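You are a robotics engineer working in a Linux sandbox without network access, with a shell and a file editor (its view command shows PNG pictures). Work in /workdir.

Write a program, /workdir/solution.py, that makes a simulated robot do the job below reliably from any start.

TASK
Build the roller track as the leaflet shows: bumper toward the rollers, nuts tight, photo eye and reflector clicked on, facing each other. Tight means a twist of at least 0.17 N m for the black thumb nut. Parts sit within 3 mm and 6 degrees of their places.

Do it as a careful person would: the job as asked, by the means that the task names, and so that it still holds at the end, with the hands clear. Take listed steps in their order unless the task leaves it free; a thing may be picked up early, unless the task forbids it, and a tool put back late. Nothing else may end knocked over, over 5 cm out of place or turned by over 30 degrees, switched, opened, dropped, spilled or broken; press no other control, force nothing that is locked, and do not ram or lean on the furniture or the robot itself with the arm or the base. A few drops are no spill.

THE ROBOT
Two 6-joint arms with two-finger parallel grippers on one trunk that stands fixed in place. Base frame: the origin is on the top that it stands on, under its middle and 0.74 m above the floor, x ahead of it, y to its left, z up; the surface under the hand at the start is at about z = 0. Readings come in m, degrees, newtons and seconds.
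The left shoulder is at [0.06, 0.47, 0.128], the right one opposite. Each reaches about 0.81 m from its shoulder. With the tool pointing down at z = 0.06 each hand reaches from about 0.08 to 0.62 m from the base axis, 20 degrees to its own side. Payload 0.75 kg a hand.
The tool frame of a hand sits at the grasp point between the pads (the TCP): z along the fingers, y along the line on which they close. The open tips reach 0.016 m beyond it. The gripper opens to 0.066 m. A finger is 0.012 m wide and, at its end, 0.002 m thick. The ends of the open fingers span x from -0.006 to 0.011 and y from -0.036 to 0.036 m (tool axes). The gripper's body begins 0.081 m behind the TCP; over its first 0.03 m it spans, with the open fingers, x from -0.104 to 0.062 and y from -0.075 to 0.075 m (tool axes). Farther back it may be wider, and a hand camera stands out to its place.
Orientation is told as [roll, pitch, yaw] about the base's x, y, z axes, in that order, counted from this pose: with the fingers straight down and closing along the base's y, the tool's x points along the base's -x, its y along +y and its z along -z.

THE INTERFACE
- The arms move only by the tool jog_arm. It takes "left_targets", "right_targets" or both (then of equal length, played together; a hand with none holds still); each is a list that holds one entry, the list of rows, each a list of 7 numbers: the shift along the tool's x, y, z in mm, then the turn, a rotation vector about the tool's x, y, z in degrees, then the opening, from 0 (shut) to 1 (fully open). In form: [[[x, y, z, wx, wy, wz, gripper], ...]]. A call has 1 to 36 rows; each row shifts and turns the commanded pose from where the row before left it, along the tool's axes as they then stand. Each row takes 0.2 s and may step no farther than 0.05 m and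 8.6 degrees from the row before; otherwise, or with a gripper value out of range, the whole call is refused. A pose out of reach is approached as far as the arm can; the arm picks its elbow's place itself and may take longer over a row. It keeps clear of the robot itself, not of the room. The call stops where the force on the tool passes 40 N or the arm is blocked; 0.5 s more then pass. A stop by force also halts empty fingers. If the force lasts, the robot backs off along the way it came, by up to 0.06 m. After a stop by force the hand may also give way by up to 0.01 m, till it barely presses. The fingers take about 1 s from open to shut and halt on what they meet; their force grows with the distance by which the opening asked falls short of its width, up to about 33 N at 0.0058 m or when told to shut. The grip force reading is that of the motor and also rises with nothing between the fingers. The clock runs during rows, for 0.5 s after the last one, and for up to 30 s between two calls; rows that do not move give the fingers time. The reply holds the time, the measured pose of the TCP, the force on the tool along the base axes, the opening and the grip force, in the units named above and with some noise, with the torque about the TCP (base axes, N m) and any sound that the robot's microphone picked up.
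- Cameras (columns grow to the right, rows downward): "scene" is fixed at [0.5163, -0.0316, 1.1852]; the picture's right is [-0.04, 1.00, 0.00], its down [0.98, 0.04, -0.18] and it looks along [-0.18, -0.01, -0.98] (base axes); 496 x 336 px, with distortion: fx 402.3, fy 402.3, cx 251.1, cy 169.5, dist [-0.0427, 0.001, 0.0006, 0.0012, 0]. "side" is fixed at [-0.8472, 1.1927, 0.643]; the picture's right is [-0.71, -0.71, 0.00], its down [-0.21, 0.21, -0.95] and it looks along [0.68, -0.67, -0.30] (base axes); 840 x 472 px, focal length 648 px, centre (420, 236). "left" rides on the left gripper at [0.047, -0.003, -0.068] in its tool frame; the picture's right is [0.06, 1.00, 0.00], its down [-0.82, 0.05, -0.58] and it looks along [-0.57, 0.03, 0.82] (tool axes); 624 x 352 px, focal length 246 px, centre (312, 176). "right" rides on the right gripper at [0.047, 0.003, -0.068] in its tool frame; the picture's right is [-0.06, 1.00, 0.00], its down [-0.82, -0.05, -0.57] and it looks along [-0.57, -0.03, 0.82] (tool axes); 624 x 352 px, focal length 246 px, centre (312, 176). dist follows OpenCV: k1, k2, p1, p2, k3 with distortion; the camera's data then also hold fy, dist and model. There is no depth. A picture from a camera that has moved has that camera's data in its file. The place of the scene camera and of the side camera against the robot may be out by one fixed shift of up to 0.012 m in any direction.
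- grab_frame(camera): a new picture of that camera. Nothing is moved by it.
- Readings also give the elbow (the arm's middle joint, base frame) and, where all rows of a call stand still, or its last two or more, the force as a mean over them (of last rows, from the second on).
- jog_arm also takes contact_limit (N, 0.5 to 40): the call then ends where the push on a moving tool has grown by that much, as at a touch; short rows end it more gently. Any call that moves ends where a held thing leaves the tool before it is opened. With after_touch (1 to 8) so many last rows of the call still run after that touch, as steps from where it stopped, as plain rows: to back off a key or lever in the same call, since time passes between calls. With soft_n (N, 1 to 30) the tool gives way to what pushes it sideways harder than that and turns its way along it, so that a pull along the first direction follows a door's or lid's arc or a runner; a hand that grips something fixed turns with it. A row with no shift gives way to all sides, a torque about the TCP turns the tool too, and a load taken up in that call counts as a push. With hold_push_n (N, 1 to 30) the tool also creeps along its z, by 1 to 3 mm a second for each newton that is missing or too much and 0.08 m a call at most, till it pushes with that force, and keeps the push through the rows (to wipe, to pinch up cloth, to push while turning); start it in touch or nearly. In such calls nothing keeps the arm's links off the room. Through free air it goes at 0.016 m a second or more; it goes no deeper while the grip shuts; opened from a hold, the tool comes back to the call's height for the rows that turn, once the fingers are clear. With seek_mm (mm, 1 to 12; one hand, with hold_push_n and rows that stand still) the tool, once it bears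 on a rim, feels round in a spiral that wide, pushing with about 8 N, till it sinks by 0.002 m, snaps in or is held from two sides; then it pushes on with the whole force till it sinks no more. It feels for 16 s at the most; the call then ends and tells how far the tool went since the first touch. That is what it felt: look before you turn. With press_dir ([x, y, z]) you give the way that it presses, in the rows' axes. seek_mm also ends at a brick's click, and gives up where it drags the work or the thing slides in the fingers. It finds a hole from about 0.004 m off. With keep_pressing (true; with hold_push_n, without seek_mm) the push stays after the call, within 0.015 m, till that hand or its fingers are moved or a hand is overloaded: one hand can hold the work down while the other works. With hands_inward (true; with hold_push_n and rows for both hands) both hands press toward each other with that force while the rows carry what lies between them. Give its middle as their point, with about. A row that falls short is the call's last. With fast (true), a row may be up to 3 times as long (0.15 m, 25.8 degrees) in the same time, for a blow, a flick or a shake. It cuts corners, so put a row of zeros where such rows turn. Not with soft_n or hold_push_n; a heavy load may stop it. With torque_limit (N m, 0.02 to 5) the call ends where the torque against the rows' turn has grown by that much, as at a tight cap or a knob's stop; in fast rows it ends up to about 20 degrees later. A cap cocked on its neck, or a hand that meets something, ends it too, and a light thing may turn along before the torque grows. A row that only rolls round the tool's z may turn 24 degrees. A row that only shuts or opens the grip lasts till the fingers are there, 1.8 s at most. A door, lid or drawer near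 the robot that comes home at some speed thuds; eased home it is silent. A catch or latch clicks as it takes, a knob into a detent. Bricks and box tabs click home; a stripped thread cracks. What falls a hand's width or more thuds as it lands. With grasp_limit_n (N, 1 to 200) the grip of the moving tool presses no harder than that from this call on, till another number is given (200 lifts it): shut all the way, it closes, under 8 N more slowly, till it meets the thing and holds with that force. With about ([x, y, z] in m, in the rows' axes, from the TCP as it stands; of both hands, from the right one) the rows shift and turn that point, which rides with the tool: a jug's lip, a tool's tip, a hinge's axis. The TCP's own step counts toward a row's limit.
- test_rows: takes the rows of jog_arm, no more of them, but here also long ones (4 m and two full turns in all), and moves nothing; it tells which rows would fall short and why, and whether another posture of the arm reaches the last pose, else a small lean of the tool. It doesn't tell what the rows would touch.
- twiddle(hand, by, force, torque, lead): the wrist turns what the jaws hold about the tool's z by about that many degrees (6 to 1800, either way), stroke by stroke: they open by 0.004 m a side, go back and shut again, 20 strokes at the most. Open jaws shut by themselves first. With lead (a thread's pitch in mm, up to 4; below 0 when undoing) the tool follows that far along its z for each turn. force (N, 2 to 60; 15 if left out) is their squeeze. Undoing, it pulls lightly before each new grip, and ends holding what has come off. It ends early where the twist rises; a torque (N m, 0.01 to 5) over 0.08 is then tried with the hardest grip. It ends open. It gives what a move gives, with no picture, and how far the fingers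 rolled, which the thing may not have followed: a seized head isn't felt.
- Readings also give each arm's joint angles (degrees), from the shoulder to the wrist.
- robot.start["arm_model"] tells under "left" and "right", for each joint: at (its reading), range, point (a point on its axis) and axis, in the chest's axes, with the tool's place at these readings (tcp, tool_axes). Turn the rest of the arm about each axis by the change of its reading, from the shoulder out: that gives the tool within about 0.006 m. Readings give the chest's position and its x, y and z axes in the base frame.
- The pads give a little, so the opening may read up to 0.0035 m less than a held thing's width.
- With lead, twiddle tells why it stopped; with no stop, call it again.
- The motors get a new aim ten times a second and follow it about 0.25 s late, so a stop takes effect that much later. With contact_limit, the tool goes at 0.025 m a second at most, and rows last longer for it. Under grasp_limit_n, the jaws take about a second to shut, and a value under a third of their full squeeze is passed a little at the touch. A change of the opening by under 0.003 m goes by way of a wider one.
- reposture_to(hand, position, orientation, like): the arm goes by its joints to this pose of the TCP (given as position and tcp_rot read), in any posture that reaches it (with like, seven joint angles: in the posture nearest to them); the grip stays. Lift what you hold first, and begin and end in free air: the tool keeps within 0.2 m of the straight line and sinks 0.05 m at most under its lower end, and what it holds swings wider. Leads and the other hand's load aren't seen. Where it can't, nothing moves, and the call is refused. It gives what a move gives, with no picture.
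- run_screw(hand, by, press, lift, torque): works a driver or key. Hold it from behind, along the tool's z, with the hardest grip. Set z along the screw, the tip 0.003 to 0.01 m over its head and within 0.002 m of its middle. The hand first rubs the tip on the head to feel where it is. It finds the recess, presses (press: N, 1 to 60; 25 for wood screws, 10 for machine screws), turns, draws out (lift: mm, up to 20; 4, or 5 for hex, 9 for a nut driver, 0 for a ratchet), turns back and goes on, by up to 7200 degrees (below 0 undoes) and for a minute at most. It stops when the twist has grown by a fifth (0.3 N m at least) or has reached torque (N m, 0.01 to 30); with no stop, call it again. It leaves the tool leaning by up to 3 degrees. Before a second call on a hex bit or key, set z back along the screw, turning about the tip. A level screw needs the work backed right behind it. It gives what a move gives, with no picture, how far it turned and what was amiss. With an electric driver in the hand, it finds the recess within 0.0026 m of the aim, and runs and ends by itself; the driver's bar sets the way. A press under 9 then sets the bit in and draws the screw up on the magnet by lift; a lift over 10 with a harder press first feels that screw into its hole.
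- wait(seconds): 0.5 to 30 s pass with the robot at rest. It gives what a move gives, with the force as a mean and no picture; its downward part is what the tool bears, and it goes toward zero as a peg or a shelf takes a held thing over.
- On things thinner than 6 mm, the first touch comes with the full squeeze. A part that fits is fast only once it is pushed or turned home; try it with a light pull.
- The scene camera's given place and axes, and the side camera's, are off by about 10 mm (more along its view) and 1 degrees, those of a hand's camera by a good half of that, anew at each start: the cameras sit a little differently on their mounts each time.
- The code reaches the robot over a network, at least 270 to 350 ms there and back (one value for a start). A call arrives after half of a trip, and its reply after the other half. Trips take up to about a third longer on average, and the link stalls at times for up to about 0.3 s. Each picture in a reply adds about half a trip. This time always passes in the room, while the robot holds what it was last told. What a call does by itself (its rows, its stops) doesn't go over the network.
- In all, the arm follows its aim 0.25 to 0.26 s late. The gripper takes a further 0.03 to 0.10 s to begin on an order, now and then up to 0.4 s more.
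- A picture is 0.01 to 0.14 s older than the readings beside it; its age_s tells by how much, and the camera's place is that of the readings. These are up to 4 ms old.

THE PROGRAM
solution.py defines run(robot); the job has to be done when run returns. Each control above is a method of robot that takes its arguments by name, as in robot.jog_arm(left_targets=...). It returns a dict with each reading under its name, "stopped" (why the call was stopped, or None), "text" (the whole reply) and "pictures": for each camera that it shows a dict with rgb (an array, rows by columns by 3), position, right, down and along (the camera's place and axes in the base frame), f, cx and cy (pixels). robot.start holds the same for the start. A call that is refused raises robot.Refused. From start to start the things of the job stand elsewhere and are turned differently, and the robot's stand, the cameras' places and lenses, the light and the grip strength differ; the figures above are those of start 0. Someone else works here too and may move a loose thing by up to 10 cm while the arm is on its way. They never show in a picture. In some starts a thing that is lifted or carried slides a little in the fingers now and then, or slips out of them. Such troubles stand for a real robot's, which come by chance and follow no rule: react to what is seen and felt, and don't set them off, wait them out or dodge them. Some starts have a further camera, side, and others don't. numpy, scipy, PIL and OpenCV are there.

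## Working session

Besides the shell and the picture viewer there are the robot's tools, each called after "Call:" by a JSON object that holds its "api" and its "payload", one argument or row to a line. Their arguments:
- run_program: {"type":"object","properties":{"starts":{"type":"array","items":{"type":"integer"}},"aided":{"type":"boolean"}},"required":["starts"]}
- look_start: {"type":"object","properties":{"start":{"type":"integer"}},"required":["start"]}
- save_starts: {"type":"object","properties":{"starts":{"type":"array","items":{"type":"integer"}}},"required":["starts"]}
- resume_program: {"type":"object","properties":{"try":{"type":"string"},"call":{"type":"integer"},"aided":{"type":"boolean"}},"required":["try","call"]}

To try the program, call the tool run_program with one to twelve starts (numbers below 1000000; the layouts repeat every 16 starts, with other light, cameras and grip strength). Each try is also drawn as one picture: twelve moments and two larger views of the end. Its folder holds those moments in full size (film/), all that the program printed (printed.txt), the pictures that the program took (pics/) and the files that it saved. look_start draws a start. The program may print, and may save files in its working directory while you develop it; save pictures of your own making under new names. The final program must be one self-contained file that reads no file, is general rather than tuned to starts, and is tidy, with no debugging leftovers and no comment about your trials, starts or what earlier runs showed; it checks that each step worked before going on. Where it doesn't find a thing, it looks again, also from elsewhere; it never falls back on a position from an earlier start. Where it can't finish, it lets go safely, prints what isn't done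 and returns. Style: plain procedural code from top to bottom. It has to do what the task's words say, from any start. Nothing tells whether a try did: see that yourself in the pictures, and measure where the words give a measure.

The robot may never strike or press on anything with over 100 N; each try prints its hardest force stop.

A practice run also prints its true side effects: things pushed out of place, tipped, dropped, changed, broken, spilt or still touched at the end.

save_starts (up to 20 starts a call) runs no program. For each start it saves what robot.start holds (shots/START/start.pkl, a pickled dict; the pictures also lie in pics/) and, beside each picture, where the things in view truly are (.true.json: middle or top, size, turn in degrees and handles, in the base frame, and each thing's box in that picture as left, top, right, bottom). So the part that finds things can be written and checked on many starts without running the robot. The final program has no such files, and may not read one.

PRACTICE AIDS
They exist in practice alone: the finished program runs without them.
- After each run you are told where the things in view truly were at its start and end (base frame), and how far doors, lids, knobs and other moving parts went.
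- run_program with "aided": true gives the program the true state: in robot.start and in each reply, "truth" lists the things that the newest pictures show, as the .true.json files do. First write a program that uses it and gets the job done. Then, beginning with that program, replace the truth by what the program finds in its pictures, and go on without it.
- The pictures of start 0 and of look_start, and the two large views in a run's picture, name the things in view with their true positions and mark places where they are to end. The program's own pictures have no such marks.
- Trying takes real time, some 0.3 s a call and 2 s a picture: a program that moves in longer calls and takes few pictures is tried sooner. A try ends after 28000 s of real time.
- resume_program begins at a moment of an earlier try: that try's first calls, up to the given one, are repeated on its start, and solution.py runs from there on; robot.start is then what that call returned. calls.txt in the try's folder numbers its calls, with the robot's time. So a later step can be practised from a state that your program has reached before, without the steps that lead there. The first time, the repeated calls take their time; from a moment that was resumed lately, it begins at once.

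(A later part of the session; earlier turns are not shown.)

```bash
cd /workdir && cat src/g_find.py
```

```text
# ---------------------------------------------------------------- finding things

CELLS = np.dstack([*np.mgrid[-100:760:2, -650:650:2], np.full((430, 650), 18)]).astype(np.float32)
ANY = (-9, 9)
COLOURS = dict(table=((-0.4, -0.1), (0.11, 0.35), (-0.6, 0.5)), white=((-0.15, 0.2), (-0.2, 0.12), (0.15, 9)), steel=((-0.2, 0.2), (-0.2, 0.15), (-0.4, 9)),
               teal=((-9, -0.12), (-9, 0.1), (-0.5, 9)), orange=((0.35, 9), (-9, -0.3), ANY), yellow=((-0.1, 0.4), (-9, -0.35), ANY),
               red=((0.3, 9), (-0.3, 9), ANY), blue=(ANY, (0.33, 9), ANY), black=((-0.2, 0.2), (-0.2, 0.16), (-9, -0.05)))
FACES = [spin(X, a) for a in (0, 90, 180, 270)]
BOXES = [spin(Z, a) @ face for a in range(0, 360, 30) for face in FACES + [spin(Y, 90), spin(Y, -90)]]
# Of each part: its colours, and then what it may look like from above: colour (None for dark), length, width, ways to rest.
LOOKS = {
    'rail': (['teal'], ('teal', 285, 14, FACES[:2])),
    'strip': (['steel'], ('white', 285, 16, FACES)),
    'end stop': (['yellow', 'black'], ('yellow', 136, 14, HALF_TURN), ('yellow', 136, 50, [a @ b for a in HALF_TURN for b in FACES[1::2]])),
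    'orange roller': (['orange'], ('orange', 108, 20, FACES[:1])),
    'steel roller': (['steel'], ('white', 112, 14, FACES[:1])),
    'photo eye': (['blue', 'red'], ('blue', 24, 24, BOXES)),
    'nut': (['black'], (None, 6, 6, FACES[::2]), (None, 22, 22, FACES[::2] + [spin(Z, a) @ FACES[1] for a in range(0, 360, 30)])),
    'reflector': (['black', 'red'], ('red', 20, 20, BOXES), (None, 26, 26, BOXES))}


def on_plane(pic, pixels, height):
    """Where the rays through these pixels meet a level plane."""
    rays = np.c_[(pixels - pic['centre']) / pic['f'], np.ones(len(pixels))] @ pic['pose'][:3, :3].T
    eye = pic['pose'][:3, 3]
    return eye + rays * (height - eye[2]) / np.minimum(rays[:, 2:], -0.05)


def patches(pic, value, levels, height):
    """The patches in which a value passes each level, as seen on a level plane: pose (x along the patch), length and width."""
    for level in levels:
        for contour in cv2.findContours((value > level).astype(np.uint8), cv2.RETR_LIST, cv2.CHAIN_APPROX_SIMPLE)[0]:
            if cv2.contourArea(contour, True) < -4:
                (x, y), (a, b), turn = cv2.minAreaRect(on_plane(pic, contour[:, 0], height)[:, :2].astype(np.float32))
                if -80 < x < 720 and abs(y) < 680:
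                    yield pose((x, y, height), (turn + 90 * (b > a)) * Z), max(a, b), min(a, b)


def level(T):
    return pose(T[:3, 3] * [1, 1, 0], heading(T[:3, 0]) * Z)


def spot_bed(pic):
    """Poses of the bed that suit a picture, best first. Its two long sides are bright."""
    bright = cv2.GaussianBlur(pic['rgb'][..., 1].astype(np.float32), (0, 0), 0.7)
    lines = np.array([[(x, y, 18) for x in range(-135, 136, 10)] for y in (-65, 65, -40, 40, -88, 88)])
    guesses = []
    for T, length, width in patches(pic, bright, np.percentile(bright, 99.7) * np.array([0.55, 0.7, 0.85]), 18):
        if 100 < length < 380 and width < 60:
            for x in np.arange(-10, 11) * 10:
                for y in (-65, 65):
                    guess = T @ pose((x, y, -18))
                    shades = sample(bright, project(pic, carry(inv(pic['pose']) @ guess, lines))).mean(1)
                    guesses.append((shades[:2].min() + shades[:2].mean() - 2 * shades[2:].max(), guess))
    chosen = []
    for _, guess in sorted(guesses, key=lambda pair: -pair[0]):
        if len(chosen) < 3 and all(norm(guess[:3, 3] - T[:3, 3]) > 35 for T in chosen):
            chosen.append(guess)
    fits = [hunt(pic, built(), T @ flip, np.diag([12, 5, 10, 1, 1, 2])) for T in chosen for flip in HALF_TURN]
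    return sorted(fits, key=lambda fit: -fit['match'])


def spot_leaflet(pic):
    fits = [hunt(pic, LEAFLET, pose((x, y, 0)), np.diag([20, 30, 5, 1, 1, 2])) for x in (440, 480, 520, 560, 600) for y in (-45, 45)]
    return max(fits, key=lambda fit: fit['match'])


def look_at(hand, target, distance, aside=0):
    """A steep picture of a place, facing it from about this many degrees aside of the shoulder, or None if there is no room."""
    sight = carry(MOUNT[hand], distance * unit([0, -0.1, 1]))
    facing = heading(target - SHOULDER[hand]) + aside
    turns, pitches = np.mgrid[-160:161:20, -25:36:15].reshape(2, -1)
    poses = np.array([pose(target, (facing + turn) * Z) @ pose(turn=(180 + pitch) * Y) @ pose(-sight) for turn, pitch in zip(turns, pitches)])
    costs = strain(hand, poses) + ((pitches - 28) / 30) ** 2 + (turns / 70) ** 2
    for k in np.argsort(costs):
        if costs[k] < 9 and clearance(poses[k], gripper(0, 66), world['fixtures']) >= 20:
            park(other(hand))
            travel(hand, poses[k], None if held(hand) else 66)
            return look(hand)
    return None


def scene():
    return prepare(world['robot'].grab_frame(camera='scene')['pictures']['scene'])


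def find_bed(hand):
    """Finds the bed in the scene picture, and then exactly in a hand's picture. Gives how far the two differ, or None."""
    for each in HANDS:
        park(each)
    for rough in spot_bed(scene())[:3]:
        for aside in (0, 60, -60):
            pic = look_at(hand, rough['pose'][:3, 3] * [1, 1, 0], 270, aside)
            for fit in spot_bed(pic)[:1] if pic else ():
                world['bed'] = level(fit['pose'])
                world['doubt'][30:, 30:] += np.diag([15, 15, 4]) ** 2
                if fit['match'] > 0.4 and sight_bed(pic) > 0.4:
                    return world['bed'][:3, 3] - level(rough['pose'])[:3, 3]
    return None


def calibrate():
    """Learns the cameras' mounts, the places of the leaflet and the bed, and how the arms' readings err."""
    pictures = world['robot'].start['pictures']
    world['pole'] = np.array(pictures['scene']['position']) * 1000
    world['leaflet'] = level(spot_leaflet(prepare(pictures['scene']))['pose'])
    world['fixtures'] = fixtures()
    for hand in HANDS:
        if find_mount(hand, prepare(pictures[hand])) < 0.7:
            park(hand)
            find_mount(hand, look(hand))
    shift = find_bed('right')
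    if shift is None:
        return False
    for hand, side in (('right', -1), ('left', 1)):
        pics = (look_at(hand, world['bed'][:3, 3] + (x, 40 * side, 0), 230, aside * side) for x, aside in ((0, 10), (50, -60), (-40, 80)))
        if sum(sight_bed(pic) > 0.4 for pic in pics if pic) < 2:
            return False
    world['leaflet'] = shifted(world['leaflet'], shift)
    world['fixtures'] = fixtures()
    return True


def survey(aside):
    """Pictures of the whole table."""
    spots = [(290, 110), (110, 80), (50, 270), (170, 210), (230, 330), (270, 540), (400, 370), (510, 540), (570, 340), (440, 160)]
    pics = []
    for hand, side in (('left', 1), ('right', -1)):
        for x, y in spots:
            pic = look_at(hand, np.array([x, y * side, 0]), 290, aside * side)
            if pic:
                if abs(y) < 150:
                    sight_bed(pic)
                pics.append(pic)
    return pics


def tints(pic):
    """For each pixel: redness, blueness and brightness, judged by the table's blue, and the way to the fingers or the rim."""
    if 'tints' not in pic:
        red, green, blue = np.log(cv2.GaussianBlur(pic['rgb'], (0, 0), 0.6).astype(np.float32) + 8).transpose(2, 0, 1)
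        tint = np.dstack([red - green, blue - green, green])
        v, u = np.mgrid[:green.shape[0]:4, :green.shape[1]:4]
        rays = np.c_[(np.c_[u.ravel(), v.ravel()] - pic['centre']) / pic['f'], np.ones(u.size)]
        free = ~hidden(np.zeros(3), 300 * rays, pic['fingers'], 1.5).reshape(u.shape)
        table = tint[::4, ::4][free]
        table = table[(table[:, 1] - table[:, 0] > 0.25) & (table[:, 1] > 0.1)]
        table = np.median(table, axis=0) - [-0.24, 0.21, 0] if len(table) > 200 else [0, 0, 4.8]
        free = cv2.distanceTransform(np.pad(free, 1).astype(np.uint8), cv2.DIST_L2, 3)[1:-1, 1:-1]
        pic['tints'] = np.dstack([tint - table, cv2.resize(4 * free - 4, green.shape[::-1])]).astype(np.float32)
    return pic['tints']


def suits(colour, tint):
    """How well tints suit a colour, from 0 to 1. Each of the three has a range, with soft ends."""
    low, high = np.array(COLOURS[colour]).T
    return (np.minimum(tint[..., :3] - low, high - tint[..., :3]) / [0.15, 0.12, 0.3] + 0.5).clip(0, 1).min(-1)


def plan_view(pics):
    """The table's tints from above, each cell from the pictures that see it most steeply."""
    total, weights = 0, 1e-30
    for pic in pics:
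        seen = carry(inv(pic['pose']), CELLS)
        tint = sample(tints(pic), project(pic, seen))
        weight = (tint[..., 3:].clip(0, 12) / 12) ** 2 * (seen[..., 2:] > 0) * ((pic['pose'][2, 3] - 18) / norm(seen)[..., None]) ** 40
        total, weights = total + tint[..., :3] * weight, weights + weight
    return (total / weights).astype(np.float32)


def covered(points):
    """The cells of the plan view that lie under these points, or nearly."""
    cells = ((points[:, :2] - CELLS[0, 0, :2]) / 2).round().astype(int).clip(0, np.array(CELLS.shape[:2]) - 1)
    mask = np.zeros(CELLS.shape[:2], np.uint8)
    mask[cells[:, 0], cells[:, 1]] = 1
    return cv2.dilate(mask, np.ones((5, 5))) > 0


def peaks(value, length, width, taken):
    """The oblongs of this size in which a value of the plan view stands out from all sides: by how much, and their poses."""
    half = int(length / 4) + 8
    cells = np.dstack(np.mgrid[-half:half + 1, -half:half + 1]) * 2
    turns, zones = np.linspace(0, 180, int(length / width * 3.3) if length > width else 1, endpoint=False), []
    for turn in turns:
        along, across = (cells @ spin(Z, turn)[:2, :2]).transpose(2, 0, 1)
        outs = np.array([along - length / 2, -along - length / 2, across - width / 2, -across - width / 2])
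        out = outs.max(0) - 6 * (length > 50) * (outs.argmax(0) < 2)
        areas = np.array([(0.5 - outs.max(0) / 2).clip(0, 1), *((out > 1.5) & (out < 4 + width / 4) & (outs.argmax(0) == k) for k in range(4))])
        zones.append(areas / areas.sum((1, 2), keepdims=True))
    scores = [cv2.filter2D(value, -1, zone[0] - np.tensordot([0.1, 0.1, 0.4, 0.4], zone[1:], 1)) for zone in zones]
    best, turn, found = np.max(scores, axis=0) * ~taken, np.argmax(scores, axis=0), []
    padded = np.pad(value, half, 'edge')
    while len(found) < 60 and best.max() > 0.08:
        i, j = np.unravel_index(best.argmax(), best.shape)
        means = (zones[turn[i, j]] * padded[i:i + 2 * half + 1, j:j + 2 * half + 1]).sum((1, 2))
        T = pose(CELLS[i, j] * [1, 1, 0], turns[turn[i, j]] * Z)
        found.append((means[0] - (means[1:].max() + np.sort(means[1:])[-2]) / 2, T))
        corners = carry(T, np.array([(-1, -1, 0), (-1, 1, 0), (1, 1, 0), (1, -1, 0)]) * (length / 2 + 8, width / 2 + 8, 0))
        cv2.fillConvexPoly(best, ((corners - CELLS[0, 0])[:, 1::-1] / 2).round().astype(np.int32), 0)
    return sorted(found, key=lambda peak: -peak[0])


def best_views(pics, points):
    """The pictures that show these points, the clearest first."""
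    sizes = []
    for pic in pics:
        seen = carry(inv(pic['pose']), points)
        sizes.append(np.mean((sample_points(tints(pic), project(pic, seen))[:, 3] > 2) * (seen[:, 2] > 0)) * (300 / norm(seen.mean(0))) ** 3)
    return [pics[k] for k in np.argsort(sizes)[::-1] if sizes[k] > 0.2 * max(sizes)]


@functools.cache
def painted(name):
    """Points on a part for each of its colours. The second colour is that of its last solid."""
    solids = KINDS[name]['shape']['solids']
    clouds = [cloud(dict(solids=some), 2) for some in ([solids[:-1], solids[-1:]] if len(LOOKS[name][0]) > 1 else [solids])]
    return [points[np.random.default_rng(0).choice(len(points), 150)] for points in clouds]


def colouring(name, T, pics):
    """How well the pictures bear out the colours of a part at T."""
    solids, votes = moved(dict(KINDS[name]['shape'], edges=[], tubes=[]), T)['solids'], []
    for colour, points in zip(LOOKS[name][0], painted(name)):
        points, agree = carry(T, points), []
        for pic in pics:
            tint = sample_points(tints(pic), project(pic, carry(inv(pic['pose']), points)))
            agree.extend(suits(colour, tint[(tint[:, 3] > 0) & ~hidden(pic['pose'][:3, 3], points, solids, -0.3)]))
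        votes.append((np.sum(agree) + 3) / (len(agree) + 10))
    return np.mean(votes)


def on_shine(pic, T, spread):
    """Draws a steel roller's pose onto the bright line that runs down its middle, and narrows the spread to suit."""
    across = unit(np.cross(carry(inv(T), pic['pose'][:3, 3]), X))
    xs, ways = np.mgrid[-46:47:4, -12:12.1:0.5]
    tint = sample(tints(pic), project(pic, carry(inv(pic['pose']) @ T, xs[..., None] * X + ways[..., None] * across)))
    shine = np.maximum(0, tint[..., 2] - tint[..., 2].max(1, keepdims=True) + 0.2) ** 2
    shown = (tint[..., 3].min(1) > 0) & (np.ptp(tint[..., 2], axis=1) > 0.3) & (shine[:, [0, -1]].max(1) == 0)
    if shown.sum() < 8:
        return T, spread
    halves = np.array_split(np.c_[xs[:, 0], (shine * ways).sum(1) / shine.sum(1)][shown], 2)
    xs, ways = np.array([np.median(half, axis=0) for half in halves]).T
    J = np.array([np.r_[across, np.radians(np.cross(x * X, across))] for x in xs])
    told = J.T @ np.linalg.inv([[1.7, 1.5], [1.5, 1.7]])
    doubt = np.linalg.inv(np.linalg.inv(spread @ spread.T) + told @ J)
    return T @ step(doubt @ told @ ways), np.linalg.cholesky(doubt)


def examine(name, T, spread, pics, witnesses):
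    """Fits a part to one picture after another. Gives how well its edges and colours suit them, and its pose."""
    matches, counts = [], []
    for pic in pics if name == 'steel roller' else ():
        T, spread = on_shine(pic, T, spread)
    for pic in pics:
        fit = track(pic, KINDS[name]['shape'], T, spread, pic['blocking'], 2)
        matches.append(fit['match'])
        counts.append(fit['count'] + 0.1)
        if fit['match'] > 0.3:
            left = np.linalg.inv(np.linalg.inv(spread @ spread.T) + fit['told'])
            T, spread = fit['pose'], np.linalg.cholesky(left + np.diag([1, 1, 1, 0.4, 0.4, 0.4]) ** 2)
    return np.average(matches, weights=counts) * (0.3 + 0.7 * colouring(name, T, witnesses)), T


def recognise(name, spot, rests, pics):
    """The most likely pose of a part that rests in one of these ways at a spot, and how likely it is."""
    its, guesses = KINDS[name], []
    small = np.ptp(its['cloud'], axis=0).max() < 50
    on_bed = (np.abs(carry(inv(world['bed']), spot[:3, 3])[:2]) < (175, 80)).all()
    floor, doubt = (25, 15) if on_bed else (4, 4)
    pics = best_views(pics, carry(spot, its['cloud'][::11] - its['middle'] + (floor + 10) * Z))[:4]
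    for rest in rests if pics else ():
        T = spot @ rest @ pose(-its['middle'])
        T = shifted(T, (floor - carry(T, its['cloud'])[:, 2].min()) * Z)
        spread = loose(T, its['middle'], np.array([5, 5, doubt]), np.array([2, 2, 12 if small else 2]) * (1 + on_bed))
        guesses.append(examine(name, T, spread, pics[:1], pics))
    guesses = [T for _, T in sorted(guesses, key=lambda guess: -guess[0])[:4]]
    fits = [examine(name, T, loose(T, its['middle'], np.array([2.5, 2.5, doubt]), 6 if small else 2), pics + pics[:1], pics) for T in guesses]
    return max(fits, key=lambda fit: fit[0], default=(0, spot))


def missing(name):
    return KINDS[name]['count'] - sum(thing['kind'] == name for thing in world['things'])


def take_stock(pics):
    """Adds the parts that the pictures show and that are not known yet, the long ones first."""
    plan = plan_view(pics)
    at_leaflet = carry(inv(world['leaflet']), CELLS)
    blue = cv2.erode((suits('table', plan) > 0.5).astype(np.uint8), np.ones((7, 7)))
    taken = cv2.fillConvexPoly(np.ones_like(blue), cv2.convexHull(cv2.findNonZero(blue)), 0) > 0
    taken |= ((at_leaflet[..., 0] > 0) & (np.abs(at_leaflet[..., 1]) < 222)) | ((CELLS[..., 0] < 50) & (np.abs(CELLS[..., 1]) < 55))
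    taken |= (norm((np.abs(CELLS) - SHOULDER['left'])[..., :2]) < 100) | covered(carry(world['bed'], BED_CLOUD[BED_CLOUD[:, 2] > 12]))
    for name in filter(missing, LOOKS):
        lying, fits = [thing for thing in world['things'] if thing['on'] not in HANDS], []
        for thing in lying:
            taken |= covered(carry(where(thing), KINDS[thing['kind']]['cloud']))
        for pic in pics:
            pic['blocking'] = [part for thing in lying for part in solids_of(thing)]
        for colour, length, width, rests in LOOKS[name][1:]:
            value = suits(colour, plan) if colour else -plan[..., 1:].sum(-1).clip(-1.2, 0.3)
            for contrast, spot in peaks(value.astype(np.float32), length, width, taken)[:missing(name) + (3 if colour else 8)]:
                if contrast > 0.05:
                    score, T = recognise(name, spot, rests, pics)
                    fits.append(dict(kind=name, on='table', pose=T, score=score * min(1, contrast / 0.4 if length > 50 else 1),contrast=contrast))
        found = []
        for thing in sorted(fits, key=lambda fit: -fit['score']):
            if all(norm(middle(thing) - middle(t)) > 14 for t in found + lying):
                found.append(thing)
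        world.setdefault('dbg',{})[name]=found
        world['things'] += [thing for thing in found[:missing(name)] if thing['score'] > 0.15]
```

```bash
cd /workdir && cat dev/hook.py dev/start.py dev/e12.py dev/e13.py dev/e14.py dev/e11.py dev/det.py dev/sv.py tools/show.py tools/mk.py; sed -n 1,40p tools/dv.py
```

```text
import pickle,time,sys,traceback,os
np.set_printoptions(precision=2,suppress=True,linewidth=200)
_LOG=open('log.txt','w',buffering=1)
_S=dict(n=0,pics=0,t=0,cur=None)
def log(*a): print(f"[{_S['n']} {_S['t']:.0f}s]",*a,file=_LOG)
def down(x,y,z,yaw=0,pitch=0): return pose((x,y,z),(0,0,yaw))@pose(turn=(0,180+pitch,0))
def truth(name):
    return [t for t in world['truth'] if name in t['name']]
class _R:
    def __init__(s,r): s.r=r; s.start=r.start; s.Refused=r.Refused
    def __getattr__(s,k):
        f=getattr(s.r,k)
        def g(**a):
            r=f(**a); _S['n']+=1; _S['t']=r.get('time',_S['t'])
            if 'truth' in r: world['truth']=r['truth']['things'] if isinstance(r['truth'],dict) else r['truth']
            if k=='grab_frame':
                _flush(); _S['pics']+=1; p=r['pictures'][a['camera']]; _S['raw']=p
            elif k!='test_rows':
                h=a.get('hand') or ('left' if 'left_targets' in a else 'right')
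                extra=[l for l in r['text'].split('\n') if not l.startswith(('left_','right_','time','chest')) and 'joints allow' not in l]
                if extra or _S.get('verbose'): log('  >',k,{x:v for x,v in a.items() if 'targets' not in x},'F',r[h+'_ft_force'],'M',r[h+'_moment'],'open',r[h+'_opening'],r[h+'_gripper_force'],' / '.join(extra))
            return r
        return g
def _flush():
    c=_S['cur']
    if c: pickle.dump(c,open(f"p{c['no']:03d}.pkl",'wb'))
    _S['cur']=None
_look0=look
def look(hand):
    pic=_look0(hand); _S['cur']=dict(no=_S['pics'],call=_S['n'],raw=_S['raw'],hand=hand,pose=pic['pose'],mount=arms[hand]['mount'],opening=arms[hand]['opening'],fits=[]); return pic
_hunt0=hunt
def hunt(pic,shape,T,spread,others=(),**k):
    t=time.process_time(); f=_hunt0(pic,shape,T,spread,others,**k)
    name=([n for n,v in globals().items() if v is shape]+['BED'])[0]
    if _S['cur']: _S['cur']['fits'].append(dict(name=name,prior=inv(pic['pose'])@T,view=inv(pic['pose'])@f['pose'],spread=spread,match=f['match']))
    log(f"  p{_S['pics']} {name} m{f['match']:.2f} n{f['count']}",unstep(inv(T)@f['pose']),'sd',np.sqrt(np.diag(np.linalg.inv(f['told']+1e-4*np.eye(6)))).round(1),f"{time.process_time()-t:.1f}s"); return f
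def checkpoint(name):
    pickle.dump((arms,{k:v for k,v in world.items() if k!='robot'},_S['n']),open(f'ck_{name}.pkl','wb')); log('CHECKPOINT',name)
def restore(robot,f):
    a,w,n=pickle.load(open('/workdir/runs/'+f,'rb')); arms.update(a); world.update(w,robot=robot); _S['n']=n
def dev(f):
    def run(robot):
        t=robot.start.get('truth')
        if t: world['truth']=t['things'] if isinstance(t,dict) else t
        try: f(_R(robot))
        except Exception: log(traceback.format_exc()); print(traceback.format_exc()[-300:])
        _flush()
    return run
def view(hand,target,d,yaw,lean):
    T=down(0,0,0,yaw,35-lean); T[:3,3]=np.array(target)-T[:3,:3]@(MOUNT[hand][:3,3]+MOUNT[hand][:3,2]*d); return T
def tpose(t,dz=0): return pose(np.array(t['centre'])*1000+[0,0,dz],(0,0,t['yaw']))
def wspread(T,mm,deg):
    R=T[:3,:3].T; S=np.zeros((6,6)); S[:3,:3]=R*mm; S[3:,3:]=R*deg; return S

_hold0=hold_at
def hold_at(hand,T,mm=0.6,high=2.0,tries=6,point=(0,0,0)):
    e=[]; ok=False
    for k in range(tries+1):
        off=carry(tool(hand),np.reshape(point,(-1,3)))-carry(T,np.reshape(point,(-1,3))); e.append(off[norm(off[:,:2]).argmax()].round(1))
        if norm(off[:,:2]).max()<mm and np.abs(off[:,2]).max()<high: ok=True; break
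        if k<tries: follow(hand,[T])
    log('  hold_at',ok,*e); return ok
exec(open('/workdir/dev/tru.py').read())
def aided_start(robot):
    begin(robot); world.update(pole=np.array(robot.start['pictures']['scene']['position'])*1000,leaflet=pose((540,0,0)))
    from_truth(world['truth']); B=world['bed']
    sc=prepare(robot.start['pictures']['scene'])
    f=max((hunt(sc,LEAFLET,T,loose(T,(0,0,0),np.array([20,35,5]),np.array([1,1,2]))) for T in (pose((x,0,0)) for x in (470,510,550))),key=lambda f:f['match'])
    world['leaflet']=pose(f['pose'][:3,3]*[1,1,0],heading(f['pose'][:3,0])*Z); world['fixtures']=fixtures()
    for h in HANDS: park(h)
    for h,s in (('right',-1),('left',1)):
        for k,(x,yaw,lean) in enumerate(((-40,-s*40,10),(60,-s*110,20),(-40,s*20,20))):
            T=view(h,(B[0,3]+x,B[1,3]+s*40,20),230,yaw,lean); travel(h,within_reach(h,T)); pic=look(h)
            if k==0: log('mount',find_mount(h,pic),unstep(inv(MOUNT[h])@arms[h]['mount'])); pic.update(pose=tool(h)@arms[h]['mount'], fingers=moved(fingers(arms[h]['opening']), inv(arms[h]['mount']))['solids'])
            sight_bed(pic)
        park(h)
def fetch(name,place):
    for tries in range(3):
        goal=world['bed']@place; c=[t for t in world['things'] if t['kind']==name and t['on']=='table']
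        ways=[w for w in (plan_move(t,goal) for t in c) if w]; way=min(ways,key=lambda w:w['cost'],default=None)
        if not way or way['cost']>5.5:
            ways=[w for w in (plan_handover(t,goal) for t in c) if w]; way=min(ways,key=lambda w:w['cost'],default=way)
        log('PLAN',name,way['hand'],way['cost'],'then' in way,where(way['thing'])[:3,3])
        if take(way): break
    else: raise Exception('no take')
    if 'then' in way:
        if not pass_across(way): raise Exception('no pass')
    return way['thing']['on'],way['thing']
def order(stepk):
    return sorted(stepk,key=lambda p:-norm((world['bed']@p[1])[:2,3]-SHOULDER['right' if 'ro' in p[0] else 'left'][:2]))
def over_nut(hand,place,roll,height):
    T=world['bed']@place@pose((0,0,height+16),180*Y)
    return T@spin(Z,roll-joints_for(hand,T)[5])
def roll(hand,by,per,**o):
    n=int(abs(by)/per)+1
    return play(hand,[arms[hand]['aim']@spin(Z,by*(k+1)/n) for k in range(n)],**o)
@dev
def run(robot):
    restore(robot,'014_start0/ck_nut.pkl'); _S['verbose']=1
    hand='right'; thing=held(hand); place=places()[4][0][1]
    cost, end, opening = plan_place(hand, thing, inv(thing['pose']), thing['width'], world['bed'] @ place, obstacles()); end = inv(world['bed']) @ end
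    for h in (9,6,4,2):
        follow(hand, [above(thing, end, h)], mm=3, free=False); log('down',h,gaps(thing,end)[0])
    hand_over(thing,'table'); set_grip(hand,36)
    def nut():
        pic=look(hand); sight_bed(pic); observe(thing,pic,2,1); g=gaps(thing,end)[0]; log('NUT',g); return g[2]
    z=nut()
    for k in range(9):
        T=over_nut(hand,place,-140,max(z,0)+3.5)
        if k==0: follow(hand,[T@spin(Z,210),T@spin(Z,140),T@spin(Z,70),T] if joints_for(hand,tool(hand))[5]>70 else [T@spin(Z,70),T])
        hold_at(hand,T,0.7,1.5,5,16*Z)
        play(hand,[arms[hand]['aim']],0,grasp_limit_n=12)
        a=joints_for(hand,tool(hand))[5]
        r=roll(hand,280,20,torque_limit=0.12); b=joints_for(hand,tool(hand))[5]; log('ROLLED',b-a,unstep(inv(world['bed']@place)@tool(hand))[:3])
        set_grip(hand,36); z=nut()
        if k in (2,5) or r['stopped']: checkpoint(f'k{k}')
        if r['stopped']: break
        roll(hand,a-b,24)
def over_nut(hand,place,roll,height,off=0):
    T=world['bed']@place@pose((0,0,height+16),180*Y)
    return T@spin(Z,roll-joints_for(hand,T)[5])@pose(-off*X)
@dev
def run(robot):
    restore(robot,'015_start0/ck_k5.pkl'); _S['verbose']=1
    hand='right'; place=places()[4][0][1]; thing=min(world['things'],key=lambda t:norm(middle(t)-(world['bed']@place)[:3,3])); end=place
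    def nut():
        pic=look(hand); world['doubt'][30:,30:]+=np.diag([.5,.5,.2])**2; sight_bed(pic); observe(thing,pic,1,1); g=gaps(thing,end)[0]; log('NUT',g,unstep(world['bed'])); return g[2]
    for k in range(5):
        a=joints_for(hand,tool(hand))[5]
        follow(hand,[over_nut(hand,place,r,4,2.5) for r in np.linspace(a,-140 if k<2 else -20,8)])
        hold_at(hand,over_nut(hand,place,-140 if k<2 else -20,4,2.5),0.7,1.5,5,16*Z)
        play(hand,[arms[hand]['aim']],0,grasp_limit_n=200)
        a=joints_for(hand,tool(hand))[5]
        r=follow(hand,[over_nut(hand,place,r,4,2.5) for r in np.arange(a,140 if k<2 else 20,6 if k<2 else 3)],free=False,torque_limit=(0.2,0.2,0.2,0.3,0.45)[k])
        b=joints_for(hand,tool(hand))[5]; log('ROLLED',b-a,unstep(inv(world['bed']@place)@tool(hand))[:3])
        set_grip(hand,36); nut()
    hand_over(thing,'bed'); let_go(hand,36)
    world['things']+=[dict(kind='photo eye',on='table',pose=pose((312,501,0),155*Z)),dict(kind='reflector',on='table',pose=pose((143,260,0),145*Z))]
    checkpoint('eye')
    for name,place in places()[5]:
        hand,thing=fetch(name,place)
        r=fit_in(hand,thing,place)
        if not r: log('FAILED'); return
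        end,opening=r
        for push in (0,2,4,6,8,10):
            follow(hand, [above(thing, end, -push)], mm=3, free=False); log('push',push,gaps(thing,end)[0])
        sight_both(hand,thing); log('seen',gaps(thing,end)[0])
        seat(hand,thing,end,opening,0)
@dev
def run(robot):
    begin(robot); seen={}
    _l=look
    def keep():
        for t in world.get('truth',[]): seen[(t['name'],tuple(t['centre']))]=t
    log('cal',calibrate(),unstep(world['bed']),world['errors'][:30]); keep()
    g=globals(); 
    def look2(h):
        p=_l(h); keep(); log('view',h,unstep(tool(h))[:3],joints(h,arms[h]['read'])); return p
    g['look']=look2
    pics=survey(0)
    for h in HANDS: park(h)
    sc=robot.grab_frame(camera='scene')['pictures']['scene']; keep()
    pickle.dump(dict(pics=[{k:v for k,v in p.items() if k not in('du','dv','field')} for p in pics],scene=sc,truth=list(seen.values())),open('survey.pkl','wb'))
    checkpoint('survey')
@dev
def run(robot):
    restore(robot,'013_start0/ck_s0.pkl')
    for n,stepk in ((2,places()[2]),(3,places()[3])):
        for name,place in order(stepk):
            hand,thing=fetch(name,place)
            r=fit_in(hand,thing,place)
            if not r: log('FAILED'); return
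            seat(hand,thing,*r,2)
        checkpoint(f's{n}')
    _S['verbose']=1
    place=places()[4][0][1]
    its=KINDS['nut']; its['fees']=its['fees']+5*(its['grips'][:,2,2]>-0.999)
    hand,thing=fetch('nut',place); entry=16
    cost, end, opening = plan_place(hand, thing, inv(thing['pose']), thing['width'], world['bed'] @ place, obstacles())
    end = inv(world['bed']) @ end
    travel(hand, above(thing, end, entry + 30)); sight_both(hand, thing)
    follow(hand, [above(thing, end, entry + 7)], mm=20); sight_both(hand, thing)
    hold_at(hand, above(thing, end, entry + 4), 0.6, 2, 8, thing['pose'][:3,3]); log('nut in hand',unstep(thing['pose']))
    checkpoint('nut')
    for h in (entry-1,entry-4,entry-7):
        follow(hand, [above(thing, end, h)], mm=3, free=False); log('down',h,gaps(thing,end)[0])
    sight_both(hand,thing); log('seen',gaps(thing,end)[0])
    for k in range(4):
        r=note(robot.twiddle(hand=hand,by=720,force=15,torque=0.25,lead=1)); lose_aim(hand)
        log(r['stopped'],unstep(inv(world['bed']@end)@tool(hand)))
        if thing['on']==hand: hand_over(thing,'table')
        pic=look(hand); sight_bed(pic); observe(thing,pic,3,2); log('nut',gaps(thing,end)[0])
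exec(open('/workdir/dev/sv.py').read())
NM={'white bearing strip':'strip','teal guide rail':'rail','steel roller':'steel roller','orange brake roller':'orange roller','yellow end stop':'end stop','black thumb nut':'nut'}
for s in sys.argv[1:]:
    P,D=loadsv(s); t=time.process_time(); world['things']=[]; take_stock(P); o=[]
    for n,F in world['dbg'].items():
        c=KINDS[n]['count']; tr=np.array([t['centre'] for t in D['truth'] if NM.get(t['name'])==n]).reshape(-1,3)*1000
        err=max((min(norm(middle(f)-q) for f in F[:c]) for q in tr),default=0) if F else -1
        o.append(f"{n[:5]} {' '.join('%.2f'%f['score'] for f in (F[:c] if c<3 else F[c-2:c]))}|{F[c]['score'] if len(F)>c else 0:.2f} e{err:.0f}"+(f" t{angle(F[0]['pose'][:3,2],Z):.0f}" if c==1 and F else ''))
    print(s,f'{time.process_time()-t:.0f}s',', '.join(o).replace('0.','.'),flush=True)
    pickle.dump(world['things'],open(f'/tmp/things{s}.pkl','wb'))
exec(open('/workdir/tools/dv.py').read())
def loadsv(s):
    d=glob.glob(f'/workdir/runs/0[12]*_start{s}/survey.pkl')[-1]; D=pickle.load(open(d,'rb')); a,w,n=pickle.load(open(d.replace('survey.pkl','ck_survey.pkl'),'rb')); arms.update(a); world.update(w)
    P=[]
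    for p in D['pics']:
        q=prepare(dict(rgb=p['rgb'],f=p['f'],cx=p['centre'][0]+.5,cy=p['centre'][1]+.5,right=[1,0,0],along=[0,0,1],position=[0,0,0])); q.update(p); P.append(q)
    return P,D
# show.py rundir scale cols nos... -> v/a.png  (red: fit, green: prior with -p; -n no overlay)
exec(open('/workdir/tools/dv.py').read())
A=[a for a in sys.argv[1:] if not a.startswith('-')]; d=glob.glob('/workdir/runs/'+A[0]+'*')[0]; s=float(A[1]); c=int(A[2]); ims=[]
for no in A[3:]:
    no,*crop=no.split(':')
    r=pickle.load(open(f'{d}/p{int(no):03d}.pkl','rb')); p=prepare(r['raw']); p['pose']=np.eye(4)
    if 'mount' in r: p['fingers']=moved(fingers(r['opening']),inv(r['mount']))['solids']
    it=[(globals()[f['name']],f['view'],(255,0,0) if f['match']>.36 else (255,0,255)) for f in r['fits']]
    if '-p' in sys.argv: it=[(globals()[f['name']],f['prior'],(0,255,0)) for f in r['fits']]+it
    if '-n' in sys.argv: it=[]
    z=float(crop[2]) if crop else s; im=draw(p,it,z)
    if crop:
        w,h=int(624*s),int(352*s); u=int(np.clip(float(crop[0])*z-w/2,0,im.shape[1]-w)); v=int(np.clip(float(crop[1])*z-h/2,0,im.shape[0]-h)); im=im[v:v+h,u:u+w].copy()
    ims.append(label(im,f"{no} c{r['call']} "+' '.join(f"{f['name'][:3]}{f['match']:.2f}" for f in r['fits'][:6])))
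sheet('/workdir/v/a.png',ims,c)
# mk.py experiment.py : solution.py = src/* + dev/hook.py + experiment
import glob,sys
s=''.join(open(f).read() for f in sorted(glob.glob('/workdir/src/*.py')))
if len(sys.argv)>1: s+='\n\n'+open('/workdir/dev/hook.py').read()+'\n\n'+''.join(open(f).read() for f in sys.argv[1:])
compile(s,'solution.py','exec'); open('/workdir/solution.py','w').write(s)
import os; os.environ['OPENBLAS_NUM_THREADS']='1'
import glob,pickle,sys,time,json
import numpy as np, cv2
np.set_printoptions(precision=2,suppress=True,linewidth=170)
for _f in sorted(glob.glob('/workdir/src/*.py')): exec(compile(open(_f).read(),_f,'exec'))
def draw(pic,items,s=2,gamma=0.7,others=()):
    im=cv2.resize((255*(pic['rgb']/255.)**gamma).astype(np.uint8),None,fx=s,fy=s,interpolation=cv2.INTER_CUBIC)
    for it in items:
        shape,T=it[:2]; col=it[2] if len(it)>2 else (255,0,0)
        f=outline(pic,shape,T,others)
        if len(f)==0: continue
        for p in project(pic,carry(inv(pic['pose'])@T,f[:,:3])):
            cv2.circle(im,tuple(int(v) for v in ((p+.5)*s-.5)*16),int(8*max(1,s/2)),col,-1,cv2.LINE_AA,4)
    return im
def label(im,t): cv2.putText(im,str(t),(4,14),0,0.5,(255,255,0),1); return im
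def sheet(f,ims,c):
    h=max(i.shape[0] for i in ims); w=max(i.shape[1] for i in ims)
    W=np.zeros((h*((len(ims)+c-1)//c),w*c,3),np.uint8)
    for k,i in enumerate(ims): W[k//c*h:k//c*h+i.shape[0],k%c*w:k%c*w+i.shape[1]]=i
    cv2.imwrite(f,W[:,:,::-1])
MOUNT0={h:frame(np.array([s*.0600,.9982,0]),np.array([-.574,s*.0345,.818]),[47,-s*3,-68]) for h,s in(('left',1),('right',-1))}
def rpy(a): return Rotation.from_euler('xyz',a,degrees=True).as_matrix()@np.diag([-1.,1,-1])
def stpose(st,h):
    T=np.eye(4); T[:3,:3]=rpy(st[h+'_tcp_rot']); T[:3,3]=np.array(st[h+'_position'])*1000; return T
def load(f):
    L=pickle.load(open(f,'rb')); P=[]; M={}
    for l in L:
        p=prepare(l['pic']); p.update(cam=l['cam'],tag=l['tag'],st=l['st'],truth=l.get('truth')); P.append(p)
        h=l['cam']
        if h in MOUNT0:
            p['opening']=l['st'][h+'_opening']*1000
            if h not in M:
                p['pose']=MOUNT0[h]
                b=max((track(p,finger_edges(p['opening']),pose((0,0,z)),np.diag([4,3,3,.4,.4,.4])) for z in(-10,-5,0,5,10)),key=lambda f:f['match'])
                M[h]=inv(b['pose'])@MOUNT0[h]; print(h,'mount',unstep(b['pose']),b['match'])
            p['mount']=M[h]; p['tool']=p['read']@inv(MOUNT0[h]); p['pose']=p['tool']@M[h]
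            p['fingers']=moved(fingers(p['opening']),inv(M[h]))['solids']
    return P
def wspread(T,centre,mm,deg):
    "spread in shape frame for world-axis shifts and turns about centre"
```

View /workdir/start0/pics/000_scene.png

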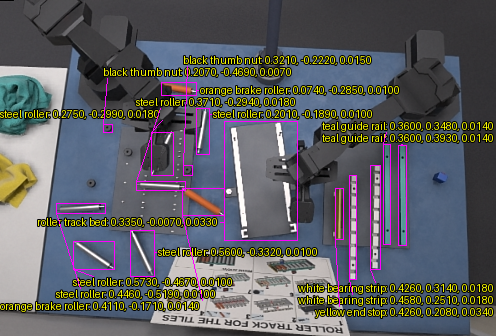

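```bash
cd /workdir && ls runs | tr '\n' ' '; echo; cut -c1-220 runs/016_start0/log.txt | tail -75
```

```text
002_start0 003_start0 004_start13 004_start15 004_start3 004_start4 005_start13 005_start4 006_start0 007_start0 008_start0 009_start0 010_start0 011_start0 011_start4 012_start0 013_start0 013_start4 014_start0 015_start0 016_start0 017_start16 017_start17 017_start18 017_start19 017_start20 017_start21 017_start22 017_start23 017_start24 017_start25 017_start26 017_start27 018_start28 018_start29 018_start31 018_start32 018_start36 018_start37 018_start39 018_start41 
[268 568s]   > jog_arm {} F [10.3, -18.3, -0.4] M [0.21, 0.08, -0.09] open 0.025 32.6 
[268 568s] push 0 [-0.55 -1.08  0.06]
[269 569s]   > jog_arm {} F [-8.1, 11.7, -4.2] M [-0.4, -0.18, 0.07] open 0.025 33.0 
[269 569s] push 2 [-0.6  -0.91  0.21]
[270 570s]   > jog_arm {} F [3.9, -5.8, 3.4] M [0.22, 0.18, -0.02] open 0.025 32.9 
[270 570s] push 4 [-0.25 -1.42 -0.2 ]
[271 572s]   > jog_arm {} F [-3.8, 4.7, 1.8] M [-0.36, -0.04, 0.06] open 0.025 32.6 heard: snap
[271 572s] push 6 [-0.23 -1.84 -1.71]
[272 573s]   > jog_arm {} F [-1.3, 2.3, 4.3] M [-0.18, 0.14, 0.02] open 0.025 33.1 
[272 573s] push 8 [-0.19 -1.77 -1.73]
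[273 575s]   > jog_arm {} F [-8.1, 11.1, 3.6] M [-0.38, 0.02, 0.04] open 0.025 33.1 
[273 575s] push 10 [-0.14 -1.81 -1.72]
[274 575s]   p11 EYE m0.50 n142 [-0.19  0.07 -0.21 -0.02 -0.06  0.03] sd [0.2 0.2 0.3 0.4 0.4 0.7] 0.1s
[274 575s]   p11 BED m0.50 n144 [ 0.19 -0.31  0.01  0.05 -0.01 -0.06] sd [0.6 0.7 0.9 0.3 0.6 0.5] 0.0s
[274 575s] seen [-0.53 -2.42 -1.82]
[275 576s]   > jog_arm {} F [-3.3, 5.8, -3.0] M [-0.11, 0.03, 0.04] open 0.025 32.8 heard: pop
[275 576s] seated [-0.68 -0.59  1.33 -0.68 -0.59  1.33] [-3.3  5.8 -3. ]
[276 577s]   > jog_arm {} F [-0.4, -0.7, -1.6] M [0.08, -0.07, 0.0] open 0.0417 0.0 
[277 579s]   > jog_arm {} F [0.3, -1.1, -6.3] M [-0.26, -0.12, 0.01] open 0.0417 0.2 
[278 579s]   p12 BED m0.44 n139 [ 0.22  0.04  0.37  0.01 -0.06  0.06] sd [0.3 1.3 1.9 1.4 0.3 0.2] 0.1s
[278 579s]   p12 EYE m0.62 n142 [-1.    0.25 -0.81 -0.19  2.47  0.13] sd [0.3 0.2 0.5 0.4 0.5 0.7] 0.0s
[278 579s] result True [-0.25 -1.   -0.81 -0.25 -1.   -0.81]
[278 579s] PLAN reflector left 0.16283668724321815 False [143. 260.   0.]
[279 588s]   > jog_arm {} F [4.2, -8.5, 0.0] M [-0.27, -0.05, 0.06] open 0.0499 0.0 
[280 590s]   > jog_arm {} F [1.2, -1.3, 4.3] M [0.19, 0.06, 0.0] open 0.0499 0.1 
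[281 590s]   p13 REFLECTOR m0.73 n78 [-1.32  0.44  1.23 -0.23  0.26 -0.05] sd [0.4 0.4 0.9 0.8 0.5 0.9] 0.1s
[281 590s] hold 0.0 45.2
[282 592s]   > jog_arm {} F [1.1, -1.4, 5.1] M [0.21, 0.1, 0.07] open 0.0449 0.1 
[282 592s]   hold_at True [ 0.3 -0.6 -0.8]
[283 594s]   > jog_arm {} F [0.3, -1.4, 4.2] M [0.25, 0.03, -0.03] open 0.0449 0.0 
[283 594s] at grip [ 1.49 -0.28 -0.42 -0.1   0.01 -0.04]
[284 595s]   > jog_arm {} F [0.8, -2.1, 3.7] M [0.17, 0.01, -0.04] open 0.0289 33.0 
[284 595s] closed 28.9 29.2
[285 597s]   > jog_arm {} F [-0.9, 0.3, -7.4] M [-0.22, -0.13, -0.06] open 0.0289 32.9 
[286 597s]   p14 REFLECTOR m0.51 n90 [-0.1  -0.13  0.01 -0.22 -0.87 -0.  ] sd [0.1 0.2 0.3 0.4 0.4 0.7] 0.1s
[286 597s] place 0.00013057313698551666 45.2 lean 0.9388123815671371
[287 606s]   > jog_arm {} F [-7.0, 9.9, -3.8] M [-0.24, -0.2, -0.08] open 0.0289 32.6 
[288 607s]   > jog_arm {} F [1.1, -2.8, 3.8] M [0.2, 0.06, -0.04] open 0.0289 32.6 
[289 607s]   p15 REFLECTOR m0.57 n89 [-0.12  0.45  0.22  0.67  0.59 -0.07] sd [0.1 0.2 0.3 0.4 0.3 0.6] 0.1s
[289 607s]   p15 BED m0.50 n793 [ 0.58  0.22  0.48 -0.01 -0.1  -0.05] sd [0.5 0.3 0.3 0.2 0.3 0.2] 0.0s
[290 609s]   > jog_arm {} F [-7.4, 10.2, -1.0] M [0.27, 0.08, 0.01] open 0.0289 33.6 
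[291 609s]   p16 REFLECTOR m0.54 n89 [-0.2   0.06  0.34 -0.4   1.46  0.02] sd [0.2 0.2 0.3 0.5 0.3 0.6] 0.1s
[291 609s]   p16 BED m0.44 n1237 [ 0.04  0.19  0.13 -0.   -0.05 -0.01] sd [0.3 0.3 0.4 0.2 0.3 0.1] 0.1s
[292 611s]   > jog_arm {} F [8.8, -14.2, 0.4] M [0.23, 0.09, 0.01] open 0.0289 33.2 
[293 612s]   > jog_arm {} F [10.3, -12.8, -0.6] M [0.19, 0.2, 0.05] open 0.0289 32.9 
[294 613s]   > jog_arm {} F [7.0, -9.3, -4.4] M [-0.24, -0.13, 0.0] open 0.0289 33.3 
[294 613s]   hold_at True [ 0.2 -1.3  1.8] [ 0.1 -1.5 -2.1] [ 0.6  0.2 -2.5] [ 0.2  0.3 -0.8]
[294 613s] hover True [ 0.28  0.28 12.17  0.28  0.28 12.17]
[295 614s]   > jog_arm {} F [0.8, -1.3, 4.7] M [0.33, 0.13, 0.02] open 0.0289 32.9 
[295 614s] down [0.27 0.3  2.7  0.27 0.3  2.7 ] [ 0.8 -1.3  4.7]
[296 614s]   p17 REFLECTOR m0.54 n87 [ 0.77 -0.31 -1.97  0.64 -0.77  0.27] sd [0.2 0.2 0.3 0.5 0.4 0.6] 0.1s
[296 614s]   p17 BED m0.45 n1052 [ 0.09 -0.12  0.18 -0.07 -0.01  0.01] sd [0.4 0.3 0.4 0.2 0.3 0.2] 0.0s
[296 614s] seen [-0.24 -1.    0.81 -0.24 -1.    0.81]
[297 616s]   > jog_arm {} F [-8.5, 10.7, -0.7] M [-0.11, -0.18, -0.03] open 0.0289 32.7 
[297 616s] push 0 [-0.23 -0.15  0.41]
[298 617s]   > jog_arm {} F [0.6, -2.0, 4.6] M [0.24, 0.23, 0.1] open 0.0289 33.1 
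[298 617s] push 2 [-0.41 -0.29  0.08]
[299 619s]   > jog_arm {} F [0.0, -0.6, 5.9] M [0.25, 0.25, 0.03] open 0.0289 32.7 
[299 619s] push 4 [-0.33 -0.27 -0.24]
[300 620s]   > jog_arm {} F [-4.1, 4.0, 9.7] M [0.17, 0.08, 0.06] open 0.0289 32.9 heard: snap
[300 620s] push 6 [-0.78  0.41 -1.23]
[301 622s]   > jog_arm {} F [-0.2, -1.1, 15.4] M [0.54, 0.18, 0.02] open 0.0289 32.5 
[301 622s] push 8 [-0.88  0.26 -1.24]
[302 623s]   > jog_arm {} F [-0.9, -0.1, 18.2] M [0.6, 0.31, 0.04] open 0.0289 33.4 
[302 623s] push 10 [-0.89  0.16 -1.27]
[303 623s]   p18 REFLECTOR m0.59 n87 [-0.28  0.1  -0.11  0.35  0.95  0.16] sd [0.2 0.2 0.3 0.5 0.3 0.6] 0.1s
[303 623s]   p18 BED m0.45 n1045 [ 0.08  0.17  0.03  0.01 -0.02 -0.03] sd [0.4 0.3 0.3 0.1 0.3 0.2] 0.0s
[303 623s] seen [-0.87 -0.25 -1.49]
[304 625s]   > jog_arm {} F [7.2, -12.2, -2.8] M [0.35, -0.45, 0.05] open 0.0289 32.7 
[304 625s] seated [-1.08  0.03 -1.33 -1.08  0.03 -1.33] [  7.2 -12.2  -2.8]
[305 626s]   > jog_arm {} F [7.9, -11.3, -1.9] M [0.24, 0.13, 0.06] open 0.0449 0.0 
[306 628s]   > jog_arm {} F [0.9, -1.4, -5.9] M [-0.14, -0.21, -0.06] open 0.0449 0.1 
[307 628s]   p19 BED m0.48 n1784 [ 0.25 -0.22  0.06  0.   -0.02  0.07] sd [0.4 0.3 0.3 0.2 0.3 0.2] 0.1s
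[307 628s]   p19 REFLECTOR m0.58 n76 [-0.49 -0.74 -0.1   0.59  0.56  0.05] sd [0.3 0.3 1.  0.7 0.4 0.8] 0.0s
[307 628s] result True [-0.74  0.49 -0.1  -0.74  0.49 -0.1 ]
```

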